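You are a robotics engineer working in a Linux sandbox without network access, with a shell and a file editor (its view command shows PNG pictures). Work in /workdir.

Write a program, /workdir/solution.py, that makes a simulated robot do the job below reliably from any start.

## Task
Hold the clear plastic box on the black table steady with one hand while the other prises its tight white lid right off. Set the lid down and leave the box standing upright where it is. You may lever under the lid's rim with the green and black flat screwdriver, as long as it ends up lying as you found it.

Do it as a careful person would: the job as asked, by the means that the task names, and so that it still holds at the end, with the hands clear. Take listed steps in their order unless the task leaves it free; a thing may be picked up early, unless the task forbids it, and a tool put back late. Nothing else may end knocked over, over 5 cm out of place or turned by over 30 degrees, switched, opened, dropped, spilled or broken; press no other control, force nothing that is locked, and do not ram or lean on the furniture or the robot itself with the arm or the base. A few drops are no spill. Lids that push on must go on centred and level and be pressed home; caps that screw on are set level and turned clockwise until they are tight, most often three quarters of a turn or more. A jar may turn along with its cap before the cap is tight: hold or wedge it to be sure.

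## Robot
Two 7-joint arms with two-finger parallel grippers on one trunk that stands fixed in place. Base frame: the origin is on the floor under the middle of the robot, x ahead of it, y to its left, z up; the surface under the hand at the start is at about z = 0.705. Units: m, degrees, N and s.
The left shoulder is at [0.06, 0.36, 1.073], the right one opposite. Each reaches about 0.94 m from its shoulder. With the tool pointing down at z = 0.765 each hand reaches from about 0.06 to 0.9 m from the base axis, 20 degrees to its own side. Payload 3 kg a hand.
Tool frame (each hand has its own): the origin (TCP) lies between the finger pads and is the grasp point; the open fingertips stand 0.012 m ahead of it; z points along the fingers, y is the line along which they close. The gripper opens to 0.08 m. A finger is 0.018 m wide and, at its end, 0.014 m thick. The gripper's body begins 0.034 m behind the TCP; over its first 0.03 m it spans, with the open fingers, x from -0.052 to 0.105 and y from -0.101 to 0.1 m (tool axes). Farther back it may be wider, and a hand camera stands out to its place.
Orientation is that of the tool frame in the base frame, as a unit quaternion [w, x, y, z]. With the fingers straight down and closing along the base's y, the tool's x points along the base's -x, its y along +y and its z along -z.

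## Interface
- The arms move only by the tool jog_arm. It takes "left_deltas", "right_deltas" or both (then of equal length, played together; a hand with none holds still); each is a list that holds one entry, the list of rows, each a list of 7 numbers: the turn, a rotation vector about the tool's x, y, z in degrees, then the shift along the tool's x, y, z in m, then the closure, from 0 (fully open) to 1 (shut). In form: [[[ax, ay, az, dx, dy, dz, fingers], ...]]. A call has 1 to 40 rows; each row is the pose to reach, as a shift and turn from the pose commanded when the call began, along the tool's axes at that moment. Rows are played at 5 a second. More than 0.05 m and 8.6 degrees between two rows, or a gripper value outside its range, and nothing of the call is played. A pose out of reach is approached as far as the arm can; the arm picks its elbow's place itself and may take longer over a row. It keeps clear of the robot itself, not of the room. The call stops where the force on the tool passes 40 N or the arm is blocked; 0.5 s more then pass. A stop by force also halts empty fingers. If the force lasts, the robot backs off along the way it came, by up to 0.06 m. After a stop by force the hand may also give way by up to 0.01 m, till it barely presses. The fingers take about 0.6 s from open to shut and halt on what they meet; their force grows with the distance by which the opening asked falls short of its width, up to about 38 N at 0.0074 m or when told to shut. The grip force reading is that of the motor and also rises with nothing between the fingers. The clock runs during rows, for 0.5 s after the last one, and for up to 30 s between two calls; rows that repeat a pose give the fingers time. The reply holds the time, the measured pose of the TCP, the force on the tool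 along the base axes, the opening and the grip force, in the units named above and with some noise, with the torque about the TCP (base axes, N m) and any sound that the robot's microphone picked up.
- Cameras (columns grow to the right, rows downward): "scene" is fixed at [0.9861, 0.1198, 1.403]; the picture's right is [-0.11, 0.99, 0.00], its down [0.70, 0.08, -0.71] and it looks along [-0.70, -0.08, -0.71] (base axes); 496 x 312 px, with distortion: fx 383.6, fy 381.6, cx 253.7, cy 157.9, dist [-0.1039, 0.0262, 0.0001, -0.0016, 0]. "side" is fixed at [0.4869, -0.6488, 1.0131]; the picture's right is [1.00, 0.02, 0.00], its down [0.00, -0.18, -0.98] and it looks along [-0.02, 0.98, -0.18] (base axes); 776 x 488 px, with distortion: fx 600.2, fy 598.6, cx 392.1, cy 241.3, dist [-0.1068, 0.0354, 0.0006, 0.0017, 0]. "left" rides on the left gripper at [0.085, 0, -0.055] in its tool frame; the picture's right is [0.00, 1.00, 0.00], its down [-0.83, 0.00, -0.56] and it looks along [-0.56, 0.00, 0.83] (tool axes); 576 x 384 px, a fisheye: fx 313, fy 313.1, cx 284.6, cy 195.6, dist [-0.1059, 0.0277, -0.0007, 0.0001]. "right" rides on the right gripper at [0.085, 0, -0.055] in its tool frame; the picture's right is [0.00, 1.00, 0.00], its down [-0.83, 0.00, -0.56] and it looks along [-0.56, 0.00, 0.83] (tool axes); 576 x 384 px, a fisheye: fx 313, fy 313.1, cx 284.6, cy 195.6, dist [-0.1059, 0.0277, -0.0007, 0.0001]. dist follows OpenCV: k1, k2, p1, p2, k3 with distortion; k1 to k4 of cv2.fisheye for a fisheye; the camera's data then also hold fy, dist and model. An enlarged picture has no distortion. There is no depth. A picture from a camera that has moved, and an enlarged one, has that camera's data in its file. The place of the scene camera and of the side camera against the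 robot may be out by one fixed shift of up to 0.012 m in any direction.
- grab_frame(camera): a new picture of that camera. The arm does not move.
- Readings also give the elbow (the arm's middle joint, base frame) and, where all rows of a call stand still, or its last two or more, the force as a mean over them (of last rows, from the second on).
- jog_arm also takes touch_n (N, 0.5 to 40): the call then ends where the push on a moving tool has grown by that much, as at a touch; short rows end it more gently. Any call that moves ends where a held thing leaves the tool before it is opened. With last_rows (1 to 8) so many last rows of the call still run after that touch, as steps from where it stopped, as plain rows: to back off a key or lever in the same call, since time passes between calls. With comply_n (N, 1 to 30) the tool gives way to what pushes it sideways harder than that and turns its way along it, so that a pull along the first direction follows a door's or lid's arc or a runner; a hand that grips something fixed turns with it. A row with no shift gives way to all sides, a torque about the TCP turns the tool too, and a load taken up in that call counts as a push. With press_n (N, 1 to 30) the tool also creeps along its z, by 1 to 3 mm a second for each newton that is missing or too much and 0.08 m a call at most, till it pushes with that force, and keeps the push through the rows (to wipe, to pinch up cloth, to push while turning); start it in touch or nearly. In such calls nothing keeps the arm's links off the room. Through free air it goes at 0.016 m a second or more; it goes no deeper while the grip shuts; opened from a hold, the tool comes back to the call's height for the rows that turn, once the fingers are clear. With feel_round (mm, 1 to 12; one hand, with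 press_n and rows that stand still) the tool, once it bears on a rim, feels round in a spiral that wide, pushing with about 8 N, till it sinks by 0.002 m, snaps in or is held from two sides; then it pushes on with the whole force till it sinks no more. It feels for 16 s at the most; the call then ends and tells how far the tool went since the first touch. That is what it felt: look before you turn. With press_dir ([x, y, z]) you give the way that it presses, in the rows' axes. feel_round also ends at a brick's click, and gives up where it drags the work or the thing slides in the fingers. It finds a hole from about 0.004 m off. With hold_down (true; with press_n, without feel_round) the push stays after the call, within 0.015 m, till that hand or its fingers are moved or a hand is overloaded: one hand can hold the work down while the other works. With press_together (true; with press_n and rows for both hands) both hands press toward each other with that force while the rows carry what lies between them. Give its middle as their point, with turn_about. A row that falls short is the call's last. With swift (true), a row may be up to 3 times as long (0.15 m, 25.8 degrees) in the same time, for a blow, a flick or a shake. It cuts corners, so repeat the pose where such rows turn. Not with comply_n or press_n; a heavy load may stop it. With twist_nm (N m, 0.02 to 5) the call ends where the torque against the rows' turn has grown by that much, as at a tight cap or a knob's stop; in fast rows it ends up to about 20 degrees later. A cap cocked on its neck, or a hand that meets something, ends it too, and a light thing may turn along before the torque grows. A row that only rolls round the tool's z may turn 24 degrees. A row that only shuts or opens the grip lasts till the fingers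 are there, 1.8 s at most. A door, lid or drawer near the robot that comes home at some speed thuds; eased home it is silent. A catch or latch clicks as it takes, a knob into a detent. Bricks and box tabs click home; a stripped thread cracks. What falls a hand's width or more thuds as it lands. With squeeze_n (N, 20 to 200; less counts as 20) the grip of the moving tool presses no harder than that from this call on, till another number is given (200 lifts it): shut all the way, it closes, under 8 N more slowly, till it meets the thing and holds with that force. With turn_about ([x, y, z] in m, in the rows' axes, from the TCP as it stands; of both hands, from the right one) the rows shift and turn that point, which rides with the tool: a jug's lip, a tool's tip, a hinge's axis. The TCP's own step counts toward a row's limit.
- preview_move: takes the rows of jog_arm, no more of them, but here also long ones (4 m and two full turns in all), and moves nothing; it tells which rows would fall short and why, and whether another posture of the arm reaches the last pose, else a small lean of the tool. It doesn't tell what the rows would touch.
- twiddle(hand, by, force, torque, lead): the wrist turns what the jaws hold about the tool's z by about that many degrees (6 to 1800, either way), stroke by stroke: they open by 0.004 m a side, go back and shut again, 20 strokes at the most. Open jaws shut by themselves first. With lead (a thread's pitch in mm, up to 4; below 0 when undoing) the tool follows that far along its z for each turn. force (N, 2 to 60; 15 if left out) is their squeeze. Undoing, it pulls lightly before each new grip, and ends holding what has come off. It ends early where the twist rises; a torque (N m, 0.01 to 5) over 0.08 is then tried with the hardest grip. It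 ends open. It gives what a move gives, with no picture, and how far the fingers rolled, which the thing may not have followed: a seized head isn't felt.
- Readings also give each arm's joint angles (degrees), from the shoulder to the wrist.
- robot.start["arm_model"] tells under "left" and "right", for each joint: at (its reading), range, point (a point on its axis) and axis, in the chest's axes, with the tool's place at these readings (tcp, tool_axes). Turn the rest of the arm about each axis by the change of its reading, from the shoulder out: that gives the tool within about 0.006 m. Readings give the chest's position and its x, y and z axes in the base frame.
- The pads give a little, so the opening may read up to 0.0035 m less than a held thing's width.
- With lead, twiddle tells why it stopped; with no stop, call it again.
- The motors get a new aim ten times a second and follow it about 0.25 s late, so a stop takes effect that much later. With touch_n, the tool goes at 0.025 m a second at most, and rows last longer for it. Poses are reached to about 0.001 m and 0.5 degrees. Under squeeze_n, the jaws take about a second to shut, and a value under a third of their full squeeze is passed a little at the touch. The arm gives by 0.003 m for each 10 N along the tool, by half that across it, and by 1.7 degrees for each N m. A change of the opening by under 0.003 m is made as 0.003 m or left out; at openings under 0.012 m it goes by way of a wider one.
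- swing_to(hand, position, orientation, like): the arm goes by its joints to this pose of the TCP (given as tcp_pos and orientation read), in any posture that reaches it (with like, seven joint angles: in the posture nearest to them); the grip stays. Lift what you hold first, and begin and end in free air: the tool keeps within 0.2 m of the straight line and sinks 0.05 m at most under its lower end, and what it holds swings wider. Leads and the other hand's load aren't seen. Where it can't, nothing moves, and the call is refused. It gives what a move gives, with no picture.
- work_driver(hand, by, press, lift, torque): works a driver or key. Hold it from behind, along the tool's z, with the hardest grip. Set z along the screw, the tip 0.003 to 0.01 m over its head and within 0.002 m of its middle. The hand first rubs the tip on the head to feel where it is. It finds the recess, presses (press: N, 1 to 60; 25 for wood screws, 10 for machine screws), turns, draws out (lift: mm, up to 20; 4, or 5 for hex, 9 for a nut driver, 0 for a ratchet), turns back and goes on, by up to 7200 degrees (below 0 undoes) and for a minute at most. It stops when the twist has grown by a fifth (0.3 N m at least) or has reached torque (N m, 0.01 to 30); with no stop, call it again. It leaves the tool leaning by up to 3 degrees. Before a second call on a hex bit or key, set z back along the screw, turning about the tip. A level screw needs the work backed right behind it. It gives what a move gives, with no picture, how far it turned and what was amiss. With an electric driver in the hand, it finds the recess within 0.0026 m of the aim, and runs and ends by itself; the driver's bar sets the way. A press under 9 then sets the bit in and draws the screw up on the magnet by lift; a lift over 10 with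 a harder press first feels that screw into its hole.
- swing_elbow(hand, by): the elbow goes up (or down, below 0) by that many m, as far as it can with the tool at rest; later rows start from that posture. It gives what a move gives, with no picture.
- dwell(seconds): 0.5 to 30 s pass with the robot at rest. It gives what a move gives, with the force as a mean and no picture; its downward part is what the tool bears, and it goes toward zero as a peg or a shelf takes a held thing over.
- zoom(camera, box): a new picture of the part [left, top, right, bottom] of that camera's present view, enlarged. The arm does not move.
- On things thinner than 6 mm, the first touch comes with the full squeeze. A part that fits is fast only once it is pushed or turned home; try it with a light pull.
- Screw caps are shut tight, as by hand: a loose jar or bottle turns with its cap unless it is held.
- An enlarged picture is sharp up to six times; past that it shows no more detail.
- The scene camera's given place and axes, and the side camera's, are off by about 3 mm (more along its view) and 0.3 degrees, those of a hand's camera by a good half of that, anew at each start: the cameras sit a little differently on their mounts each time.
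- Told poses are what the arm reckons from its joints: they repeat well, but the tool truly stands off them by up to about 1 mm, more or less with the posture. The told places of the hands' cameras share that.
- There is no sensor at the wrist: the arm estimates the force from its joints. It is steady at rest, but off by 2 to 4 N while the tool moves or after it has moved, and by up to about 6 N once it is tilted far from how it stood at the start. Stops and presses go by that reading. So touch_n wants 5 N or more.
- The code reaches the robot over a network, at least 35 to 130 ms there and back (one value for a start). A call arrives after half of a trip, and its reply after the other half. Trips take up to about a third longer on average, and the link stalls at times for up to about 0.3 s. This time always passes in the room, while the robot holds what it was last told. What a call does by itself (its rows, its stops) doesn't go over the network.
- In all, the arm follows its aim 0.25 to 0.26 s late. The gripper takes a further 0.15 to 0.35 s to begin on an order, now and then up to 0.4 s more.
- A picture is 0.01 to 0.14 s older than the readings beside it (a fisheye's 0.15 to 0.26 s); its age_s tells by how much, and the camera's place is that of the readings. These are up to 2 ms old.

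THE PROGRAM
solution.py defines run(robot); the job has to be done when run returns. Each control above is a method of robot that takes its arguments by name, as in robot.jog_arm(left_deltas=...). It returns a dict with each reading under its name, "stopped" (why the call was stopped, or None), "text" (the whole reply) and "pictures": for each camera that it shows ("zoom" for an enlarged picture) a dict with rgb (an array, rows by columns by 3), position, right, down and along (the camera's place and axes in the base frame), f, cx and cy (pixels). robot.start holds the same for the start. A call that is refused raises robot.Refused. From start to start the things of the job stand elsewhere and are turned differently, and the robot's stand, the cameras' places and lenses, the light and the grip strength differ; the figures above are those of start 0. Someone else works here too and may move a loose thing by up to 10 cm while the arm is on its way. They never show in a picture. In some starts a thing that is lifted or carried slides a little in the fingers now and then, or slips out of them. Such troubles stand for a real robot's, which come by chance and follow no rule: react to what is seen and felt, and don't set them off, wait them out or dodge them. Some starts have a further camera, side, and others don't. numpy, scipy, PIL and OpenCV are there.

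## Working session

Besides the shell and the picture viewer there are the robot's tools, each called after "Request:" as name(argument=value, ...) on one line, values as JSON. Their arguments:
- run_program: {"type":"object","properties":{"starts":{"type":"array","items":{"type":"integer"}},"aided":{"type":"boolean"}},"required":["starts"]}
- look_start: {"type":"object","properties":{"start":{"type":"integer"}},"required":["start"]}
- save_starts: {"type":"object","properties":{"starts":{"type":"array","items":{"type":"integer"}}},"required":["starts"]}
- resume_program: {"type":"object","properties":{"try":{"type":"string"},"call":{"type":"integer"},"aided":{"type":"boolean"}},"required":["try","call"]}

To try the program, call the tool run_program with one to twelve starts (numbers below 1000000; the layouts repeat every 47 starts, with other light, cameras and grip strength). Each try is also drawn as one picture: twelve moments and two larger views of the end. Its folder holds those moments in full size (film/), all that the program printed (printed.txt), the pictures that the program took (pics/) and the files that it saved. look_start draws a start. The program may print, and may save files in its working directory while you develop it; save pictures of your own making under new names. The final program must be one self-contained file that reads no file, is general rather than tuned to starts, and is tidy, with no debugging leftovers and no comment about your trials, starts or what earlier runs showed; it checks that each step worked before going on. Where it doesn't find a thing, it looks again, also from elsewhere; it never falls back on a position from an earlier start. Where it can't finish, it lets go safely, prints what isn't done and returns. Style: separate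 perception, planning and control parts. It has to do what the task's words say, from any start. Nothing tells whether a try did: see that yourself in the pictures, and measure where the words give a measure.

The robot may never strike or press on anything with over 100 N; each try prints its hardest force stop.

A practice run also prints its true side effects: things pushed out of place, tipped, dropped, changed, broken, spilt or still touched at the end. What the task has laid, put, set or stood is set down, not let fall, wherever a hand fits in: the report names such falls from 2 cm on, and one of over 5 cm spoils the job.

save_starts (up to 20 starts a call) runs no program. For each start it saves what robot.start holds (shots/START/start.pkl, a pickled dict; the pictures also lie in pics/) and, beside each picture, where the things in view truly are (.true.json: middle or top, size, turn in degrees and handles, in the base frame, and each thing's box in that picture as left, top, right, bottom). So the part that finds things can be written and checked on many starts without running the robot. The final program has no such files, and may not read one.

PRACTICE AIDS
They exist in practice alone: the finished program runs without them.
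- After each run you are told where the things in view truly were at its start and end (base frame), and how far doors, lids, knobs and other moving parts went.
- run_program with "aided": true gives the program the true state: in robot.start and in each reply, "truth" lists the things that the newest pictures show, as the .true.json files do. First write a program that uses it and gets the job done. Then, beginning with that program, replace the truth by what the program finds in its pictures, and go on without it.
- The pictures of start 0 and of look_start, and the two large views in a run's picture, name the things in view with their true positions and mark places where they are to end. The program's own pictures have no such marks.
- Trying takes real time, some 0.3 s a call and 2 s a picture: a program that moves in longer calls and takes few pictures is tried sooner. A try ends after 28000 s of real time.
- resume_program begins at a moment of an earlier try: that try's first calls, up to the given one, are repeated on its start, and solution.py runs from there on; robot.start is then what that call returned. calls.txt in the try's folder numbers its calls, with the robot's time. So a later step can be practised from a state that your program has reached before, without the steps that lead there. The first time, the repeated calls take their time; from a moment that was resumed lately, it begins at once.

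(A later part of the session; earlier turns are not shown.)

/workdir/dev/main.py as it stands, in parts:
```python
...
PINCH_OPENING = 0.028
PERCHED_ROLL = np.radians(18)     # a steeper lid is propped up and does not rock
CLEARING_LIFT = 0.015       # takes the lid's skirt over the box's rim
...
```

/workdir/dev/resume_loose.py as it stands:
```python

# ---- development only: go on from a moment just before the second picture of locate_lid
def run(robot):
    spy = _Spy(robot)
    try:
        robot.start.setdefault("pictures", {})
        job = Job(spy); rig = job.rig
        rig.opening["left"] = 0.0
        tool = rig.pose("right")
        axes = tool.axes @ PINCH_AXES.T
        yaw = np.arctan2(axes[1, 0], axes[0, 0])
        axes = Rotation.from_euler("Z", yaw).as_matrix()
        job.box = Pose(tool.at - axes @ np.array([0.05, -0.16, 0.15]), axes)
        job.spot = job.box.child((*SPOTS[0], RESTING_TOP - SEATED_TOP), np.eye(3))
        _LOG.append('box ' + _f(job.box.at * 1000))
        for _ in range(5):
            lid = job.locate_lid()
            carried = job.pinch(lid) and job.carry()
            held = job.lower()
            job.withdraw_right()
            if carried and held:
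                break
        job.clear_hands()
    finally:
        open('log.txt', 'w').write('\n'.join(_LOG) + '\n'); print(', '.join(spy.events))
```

```bash
cd /workdir && for f in $(grep -lE "> locate_lid .* z \S+ -0\.[1-5]" runs/01[4-9]*/log.txt); do echo "== $f"; grep -E -A7 "> locate_lid .* z \S+ -0\.[1-5]" $f | grep -E "locate_lid [0-9]|^ *[0-9]+ (pinch|carry|lower)" | sed -E 's/jog_ [^|]*\|//; s/stopped in row ([0-9]+) \(right hand\): the force on the tool changed by as much as was asked; the/touch\1/' | cut -c1-160; done
```

```text
== runs/015_start19/log.txt
      -> locate_lid 582.7 -3.6 780.0 z -0.02 -0.37 0.93
 48 pinch       590.6 -49.9 779.1 F -1 1 2 w27.6   lidd[581, 33, 735]y180t0 lid[580, 0, 768]y178t19
 49 pinch       591.7 -45.9 768.3 F -2 0 3 w27.6   lidd[581, 34, 735]y180t0 lid[580, 0, 768]y178t22
 50 pinch       591.2 -45.5 768.0 F -0 1 1 w0.0   lidd[581, 33, 735]y180t0 lid[580, -3, 768]y177t31
      -> locate_lid 582.3 -8.4 780.9 z -0.02 -0.58 0.82
 58 pinch       588.8 -54.2 769.3 F -0 2 2 w28.4   lidd[581, 33, 735]y180t0 lid[580, -4, 769]y176t34
 59 pinch       589.3 -46.0 759.3 F 0 -0 4 w28.4   lidd[581, 34, 735]y180t0 lid[581, -3, 770]y177t36
 60 pinch       589.3 -46.0 758.7 F -2 1 2 w10.8   lidd[581, 34, 735]y180t0 lid[581, -2, 772]y177t40
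 61 carry       588.8 -44.9 773.2 F -0 2 -0 w10.8   lidd[581, 34, 735]y180t0 lid[581, 0, 786]y177t40
 62 carry       601.8 -150.1 749.1 F -2 1 3 w10.8   lidd[581, 34, 735]y180t0 lid[590, -107, 734]y-179t4
== runs/015_start20/log.txt
      -> locate_lid 629.9 42.1 773.3 z 0.01 -0.28 0.96
 37 pinch       640.8 -4.0 777.3 F 0 -2 1 w27.9   lidd[631, 68, 735]y-180t0 lid[630, 43, 769]y-179t14
 38 pinch       641.5 -2.7 774.0 F 1 -2 1 w27.9  touch9  lidd[631, 69, 735]y-180t0 lid[630, 43, 769]y-179t16
 39 pinch       641.5 -2.8 774.2 F 1 -2 1 w10.9   lidd[631, 69, 735]y-180t0 lid[630, 43, 769]y-179t16
 40 carry       641.6 -2.7 788.9 F 1 -0 -2 w10.9   lidd[631, 69, 735]y-180t0 lid[630, 43, 784]y-179t16
 41 carry       651.1 -114.0 749.0 F 1 -2 1 w10.9   lidd[631, 69, 735]y-180t0 lid[640, -71, 732]y-180t0
== runs/015_start26/log.txt
      -> locate_lid 647.5 -39.0 737.7 z 0.01 -0.34 0.94
 38 pinch       658.8 -85.8 740.3 F 2 0 1 w28.3   lidd[631, 56, 735]y180t0 lid[650, -34, 723]y-178t0
 39 pinch       659.0 -84.0 734.9 F 2 1 2 w28.3  touch11 lidd[631, 55, 735]y180t0 lid[650, -33, 725]y-178t3
 40 pinch       658.0 -84.3 735.1 F 1 -1 1 w11.2   lidd[631, 55, 735]y180t0 lid[650, -39, 729]y-179t14
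 41 carry       658.5 -83.8 749.7 F 0 1 1 w11.2   lidd[631, 55, 735]y180t0 lid[651, -38, 743]y-179t14
 42 carry       650.6 -127.7 749.6 F 2 1 -0 w11.2   lidd[631, 56, 735]y180t0 lid[644, -87, 728]y-180t6
== runs/016_start20/log.txt
      -> locate_lid 630.9 44.5 779.3 z -0.02 -0.22 0.98
 38 pinch       639.1 73.4 845.9 F 0 -0 -1 w27.9   lidd[630, 68, 735]y-180t0 lid[630, 46, 769]y180t13
 39 pinch       641.4 80.7 811.7 F 2 -2 1 w27.9   lidd[631, 69, 735]y180t0 lid[631, 46, 769]y180t13
 40 pinch       641.0 85.9 795.9 F -0 0 2 w27.9  touch25 lidd[630, 69, 735]y180t0 lid[630, 46, 769]y180t13
 41 pinch       641.0 84.7 795.9 F -1 1 2 w10.9   lidd[631, 69, 735]y180t0 lid[630, 47, 769]y180t13
 42 carry       641.1 84.5 810.6 F -0 -2 -3 w10.9   lidd[630, 69, 735]y180t0 lid[631, 47, 784]y180t13
 43 carry       652.0 -27.7 750.7 F 0 -1 0 w10.9   lidd[630, 69, 735]y180t0 lid[641, -70, 733]y-180t2
== runs/016_start26/log.txt
      -> locate_lid 636.2 -38.6 740.1 z 0.01 -0.36 0.93
 40 pinch       644.7 -19.0 810.5 F 0 1 1 w28.3   lidd[630, 56, 735]y-180t0 lid[638, -37, 731]y-177t19
 41 pinch       644.3 -6.4 777.4 F -0 2 1 w28.3   lidd[630, 56, 735]y-180t0 lid[638, -37, 730]y-177t19
 42 pinch       644.5 -4.4 773.0 F 1 -0 3 w28.3  touch10 lidd[630, 56, 735]y-180t0 lid[639, -37, 730]y-177t18
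 43 pinch       644.5 -4.6 773.5 F 0 2 3 w0.0   lidd[629, 55, 735]y-180t0 lid[639, -37, 730]y-176t17
      -> locate_lid 641.7 -40.2 739.9 z 0.01 -0.28 0.96
 51 pinch       648.7 -15.7 807.7 F 0 1 2 w28.0   lidd[630, 56, 735]y-180t0 lid[643, -39, 729]y-176t14
 52 pinch       649.3 -4.3 774.7 F 2 0 1 w28.0   lidd[630, 56, 735]y-180t0 lid[645, -37, 723]y-175t0
 53 pinch       649.4 -4.4 774.5 F 2 -1 2 w28.0  touch6  lidd[630, 56, 735]y-180t0 lid[645, -37, 723]y-175t0
 54 pinch       649.4 -3.7 774.6 F 2 -1 2 w0.0   lidd[630, 56, 735]y-180t0 lid[645, -37, 723]y-175t0
== runs/017_start31/log.txt
      -> locate_lid 572.4 79.1 780.3 z -0.04 -0.19 0.98
 35 pinch       579.6 109.8 845.7 F 1 -2 2 w27.9   lidd[572, 100, 735]y-180t0 lid[572, 81, 770]y-179t12
 36 pinch       579.6 117.6 812.7 F 0 -0 2 w27.9   lidd[572, 100, 735]y-180t0 lid[572, 81, 770]y-179t12
 37 pinch       581.5 120.7 795.4 F 0 -0 2 w27.9  touch28 lidd[572, 100, 735]y-180t0 lid[572, 82, 770]y-179t12
 38 pinch       581.4 120.6 795.4 F -0 0 1 w10.6   lidd[572, 100, 735]y-180t0 lid[572, 82, 770]y-179t12
 39 carry       581.5 120.6 810.3 F 1 -0 -1 w10.6   lidd[572, 100, 735]y-180t0 lid[572, 82, 785]y-179t12
 40 carry       592.1 2.8 752.5 F 2 0 1 w10.6   lidd[572, 100, 735]y-180t0 lid[581, -40, 735]y179t3
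```

```bash
cd /workdir && sed -i 's/^PERCHED_ROLL = np.radians(18)     #/PERCHED_ROLL = np.radians(25)     #/' dev/main.py && grep -n PERCHED dev/main.py && grep -E "^ *4[0-8] |grip_box T|fit " runs/015_start19/log.txt | cut -c1-170 | head -24; cat dev/main.py dev/debug.py dev/resume_loose.py > solution.py && python -m py_compile solution.py && echo ok
```

```text
350:PERCHED_ROLL = np.radians(25)     # a steeper lid is propped up and does not rock
377:    if roll * rim[1] > 0 and abs(roll) < PERCHED_ROLL:
      fit 578.5 33.7 774.1 0.2 0.0 0.0 q0.87
      fit 578.4 33.8 773.5 0.2 0.0 0.0 q0.49
      fit 579.4 33.4 773.4 -0.3 0.0 0.0 q0.65
      -> grip_box True
      fit 582.9 34.9 775.0 -0.7 0.4 -0.9 q0.66
      fit 582.8 34.9 774.8 -0.7 0.4 -0.6 q0.60
 40 carry      jog_ 516.9 34.7 734.5 F -3 1 4 w77.2 | 595.3 -55.0 797.4 F -2 1 1 w0.0  stopped in row 4 (right hand): the held thing left the tool; the commanded pose is 
 41 withdraw_r jog_ 516.9 34.7 734.5 F -3 1 4 w77.2 | 595.2 -54.8 797.5 F -2 0 2 w28.0   lidd[581, 33, 735]y180t0 lid[580, 0, 768]y178t19
 42 withdraw_r jog_ 516.9 34.8 734.5 F -2 2 4 w77.2 | 594.7 -54.9 913.3 F -0 -0 0 w28.0   lidd[581, 34, 735]y180t0 lid[580, 0, 768]y178t19
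 43 withdraw_r jog_ 516.9 34.6 734.5 F -3 2 4 w77.2 | 594.8 -54.5 913.6 F -1 0 1 w80.0   lidd[581, 33, 735]y180t0 lid[580, 0, 768]y178t19
 44 locate_lid jog_ 517.0 34.8 734.5 F -3 2 5 w77.2 | 589.6 -57.8 922.4 F -0 0 1 w80.0   lidd[581, 34, 735]y180t0 lid[581, 0, 768]y178t19
 45 locate_lid grab  lidd[581, 34, 735]y180t0 lid[580, 0, 768]y178t19
 46 locate_lid jog_ 516.9 34.7 734.5 F -4 3 6 w77.2 | 617.6 -185.9 924.1 F -1 1 0 w80.0   lidd[581, 33, 735]y180t0 lid[580, 0, 768]y178t19
 47 locate_lid grab  lidd[581, 33, 735]y180t0 lid[580, 0, 768]y178t19
 48 pinch      jog_ 516.9 34.5 734.6 F -4 3 4 w77.2 | 590.6 -49.9 779.1 F -1 1 2 w27.6   lidd[581, 33, 735]y180t0 lid[580, 0, 768]y178t19
      fit 578.6 33.9 766.4 -0.1 0.0 0.0 q0.91
      fit 589.5 -104.4 733.1 0.7 0.0 0.0 q0.88
ok
```

```bash
cd /workdir && (cat dev/main.py dev/debug.py; sed 's/np.array(\[0.05, -0.16, 0.15\])/np.array([0.04, -0.22, 0.15])/' dev/resume_loose.py) > solution.py && python -m py_compile solution.py && echo ok
```

```text
ok
```

Request:
resume_program(try="015_start19", call=46, aided=true)

```text
start 19: the program ran to its end; ended at 105 s after 17 calls; force stops 0; side effects: none; picture: runs/029_start19/film.png
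truly, at the start (base frame, m): lidded parts box middle [0.58, 0.033, 0.735], turned -180.0 degrees; right brass pad middle [0.701, 0.249, 0.749], slid to 0.0 (shut 0.0, open 0.0); long clear terminal cover middle [0.817, -0.255, 0.75], turned 90.0 degrees; plug-in relay middle [0.835, -0.321, 0.767], turned 90.0 degrees; left brass pad middle [0.701, 0.293, 0.749], slid to 0.0 (shut 0.0, open 0.0); plug-in relay middle [0.835, -0.368, 0.767], turned 90.0 degrees; test button middle [0.741, 0.29, 0.752], slid to -0.0 (shut 0.0, open 0.003); tester relay base middle [0.735, 0.335, 0.76], slid to 0.0 (shut 0.0, open 0.0); board wire middle [0.856, -0.209, 0.766], turned 90.0 degrees; board wire middle [0.859, -0.265, 0.757], turned 90.0 degrees; lid middle [0.58, 0.033, 0.764], turned -180.0 degrees; third rear relay base middle [0.835, -0.321, 0.739], slid to -0.0 (shut 0.0, open 0.0); tester dial middle [0.701, 0.387, 0.757], turned to 0.0 degrees (shut 0.0, open 80.0); plug-in relay middle [0.835, -0.133, 0.767], turned 90.0 degrees; board wire middle [0.867, -0.258, 0.76], turned 90.0 degrees; second rear relay base middle [0.835, -0.344, 0.739], slid to -0.0 (shut 0.0, open 0.0)
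truly, at the end (base frame, m): lidded parts box middle [0.581, 0.034, 0.735], turned 179.0 degrees; lid middle [0.589, -0.106, 0.723], turned 179.0 degrees; eighth rear base first low rear screw middle [0.804, -0.055, 0.733], turned to 0.0 degrees (shut 0.0, open 1440.0); board wire middle [0.833, -0.081, 0.77], turned 90.0 degrees; eighth rear base second low rear screw middle [0.804, -0.048, 0.733], turned to 0.0 degrees (shut 0.0, open 1440.0); eighth rear base third low rear screw middle [0.804, -0.041, 0.733], turned to 0.0 degrees (shut 0.0, open 1440.0); eighth rear base first high rear screw middle [0.815, -0.059, 0.743], turned to 0.0 degrees (shut 0.0, open 1440.0); eighth rear base second high rear screw middle [0.815, -0.052, 0.743], turned to 0.0 degrees (shut 0.0, open 1440.0); seventh rear base third low rear screw middle [0.804, -0.099, 0.733], turned to 0.0 degrees (shut 0.0, open 1440.0); eighth rear base third high rear screw middle [0.815, -0.045, 0.743], turned to 0.0 degrees (shut 0.0, open 1440.0); eighth rear base fourth high rear screw middle [0.815, -0.038, 0.743], turned to 0.0 degrees (shut 0.0, open 1440.0); short clear terminal cover middle [0.821, -0.077, 0.75], turned 90.0 degrees; seventh rear base second low rear screw middle [0.804, -0.106, 0.733], turned to 0.0 degrees (shut 0.0, open 1440.0); seventh rear base fourth high rear screw middle [0.815, -0.096, 0.743], turned to 0.0 degrees (shut 0.0, open 1440.0); seventh rear base first low rear screw middle [0.804, -0.113, 0.733], turned to 0.0 degrees (shut 0.0, open 1440.0); seventh rear base third high rear screw middle [0.815, -0.103, 0.743], turned to 0.0 degrees (shut 0.0, open 1440.0)
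truly, parts that move: right brass pad slides from 0 (shut) to 0 (open) mm: 0 at the start, 0 to 0 on the way, 0 at the end; left brass pad slides from 0 (shut) to 0 (open) mm: 0 at the start, 0 to 0 on the way, 0 at the end; test button slides from 0 (shut) to 3 (open) mm: -0 at the start, -0 to -0 on the way, -0 at the end; tester relay base slides from 0 (shut) to 0 (open) mm: 0 at the start, 0 to 0 on the way, 0 at the end; third rear relay base slides from 0 (shut) to 0 (open) mm: -0 at the start, -0 to -0 on the way, -0 at the end; tester dial turns from 0 (shut) to 80 (open) degrees: 0 at the start, 0 to 0 on the way, 0 at the end; second rear relay base slides from 0 (shut) to 0 (open) mm: -0 at the start, -0 to -0 on the way, -0 at the end; fourth rear relay base slides from 0 (shut) to 0 (open) mm: -0 at the start, -0 to -0 on the way, -0 at the end
locate_lid, pinch, carry, lower
```

```bash
cd /workdir && cp dev/main.py solution.py && d=$(ls -d runs/029_* | tail -1) && grep -E "^box|> |^ *[0-9]+ (pinch|carry|lower)" $d/log.txt | sed -E 's/jog_ [^|]*\|//; s/stopped in row ([0-9]+) \(right hand\): the force on the tool changed by as much as was asked; the/touch\1/' | cut -c1-160
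```

```text
box 578.5 34.0 774.2
      -> locate_lid 580.5 -3.0 775.3 z -0.02 -0.31 0.95
  5 pinch       590.8 38.1 846.0 F -2 -0 1 w27.6   lidd[580, 33, 735]y180t0 lid[580, 0, 768]y178t19
  6 pinch       591.5 37.4 813.1 F -1 -0 2 w27.6   lidd[580, 33, 735]y180t0 lid[580, 0, 768]y178t19
  7 pinch       592.3 37.8 792.6 F -1 -1 2 w27.6  touch32 lidd[581, 33, 735]y180t0 lid[580, 0, 768]y177t17
  8 pinch       592.3 39.3 793.9 F -2 3 4 w11.4   lidd[581, 32, 736]y180t0 lid[580, -2, 771]y177t10
      -> pinch True
  9 carry       592.4 37.2 807.1 F -1 -1 -0 w11.2   lidd[581, 34, 735]y180t0 lid[581, -4, 784]y177t9
 10 carry       600.1 -63.4 751.4 F -2 -1 1 w11.2   lidd[581, 33, 735]y180t0 lid[590, -105, 729]y179t8
      -> carry True
 11 lower       600.0 -62.7 740.3 F -1 -0 2 w10.8  touch15 lidd[581, 33, 735]y180t0 lid[589, -106, 723]y179t0
      -> lower True
```

```bash
cd /workdir && cmp solution.py dev/main.py && python -m py_compile solution.py && (python -m pyflakes solution.py 2>/dev/null; grep -nE "truth|open\(|_LOG|development|start [0-9]" solution.py; awk 'length>120' solution.py | wc -l; wc -l solution.py)
```

```text
0
699 solution.py
```

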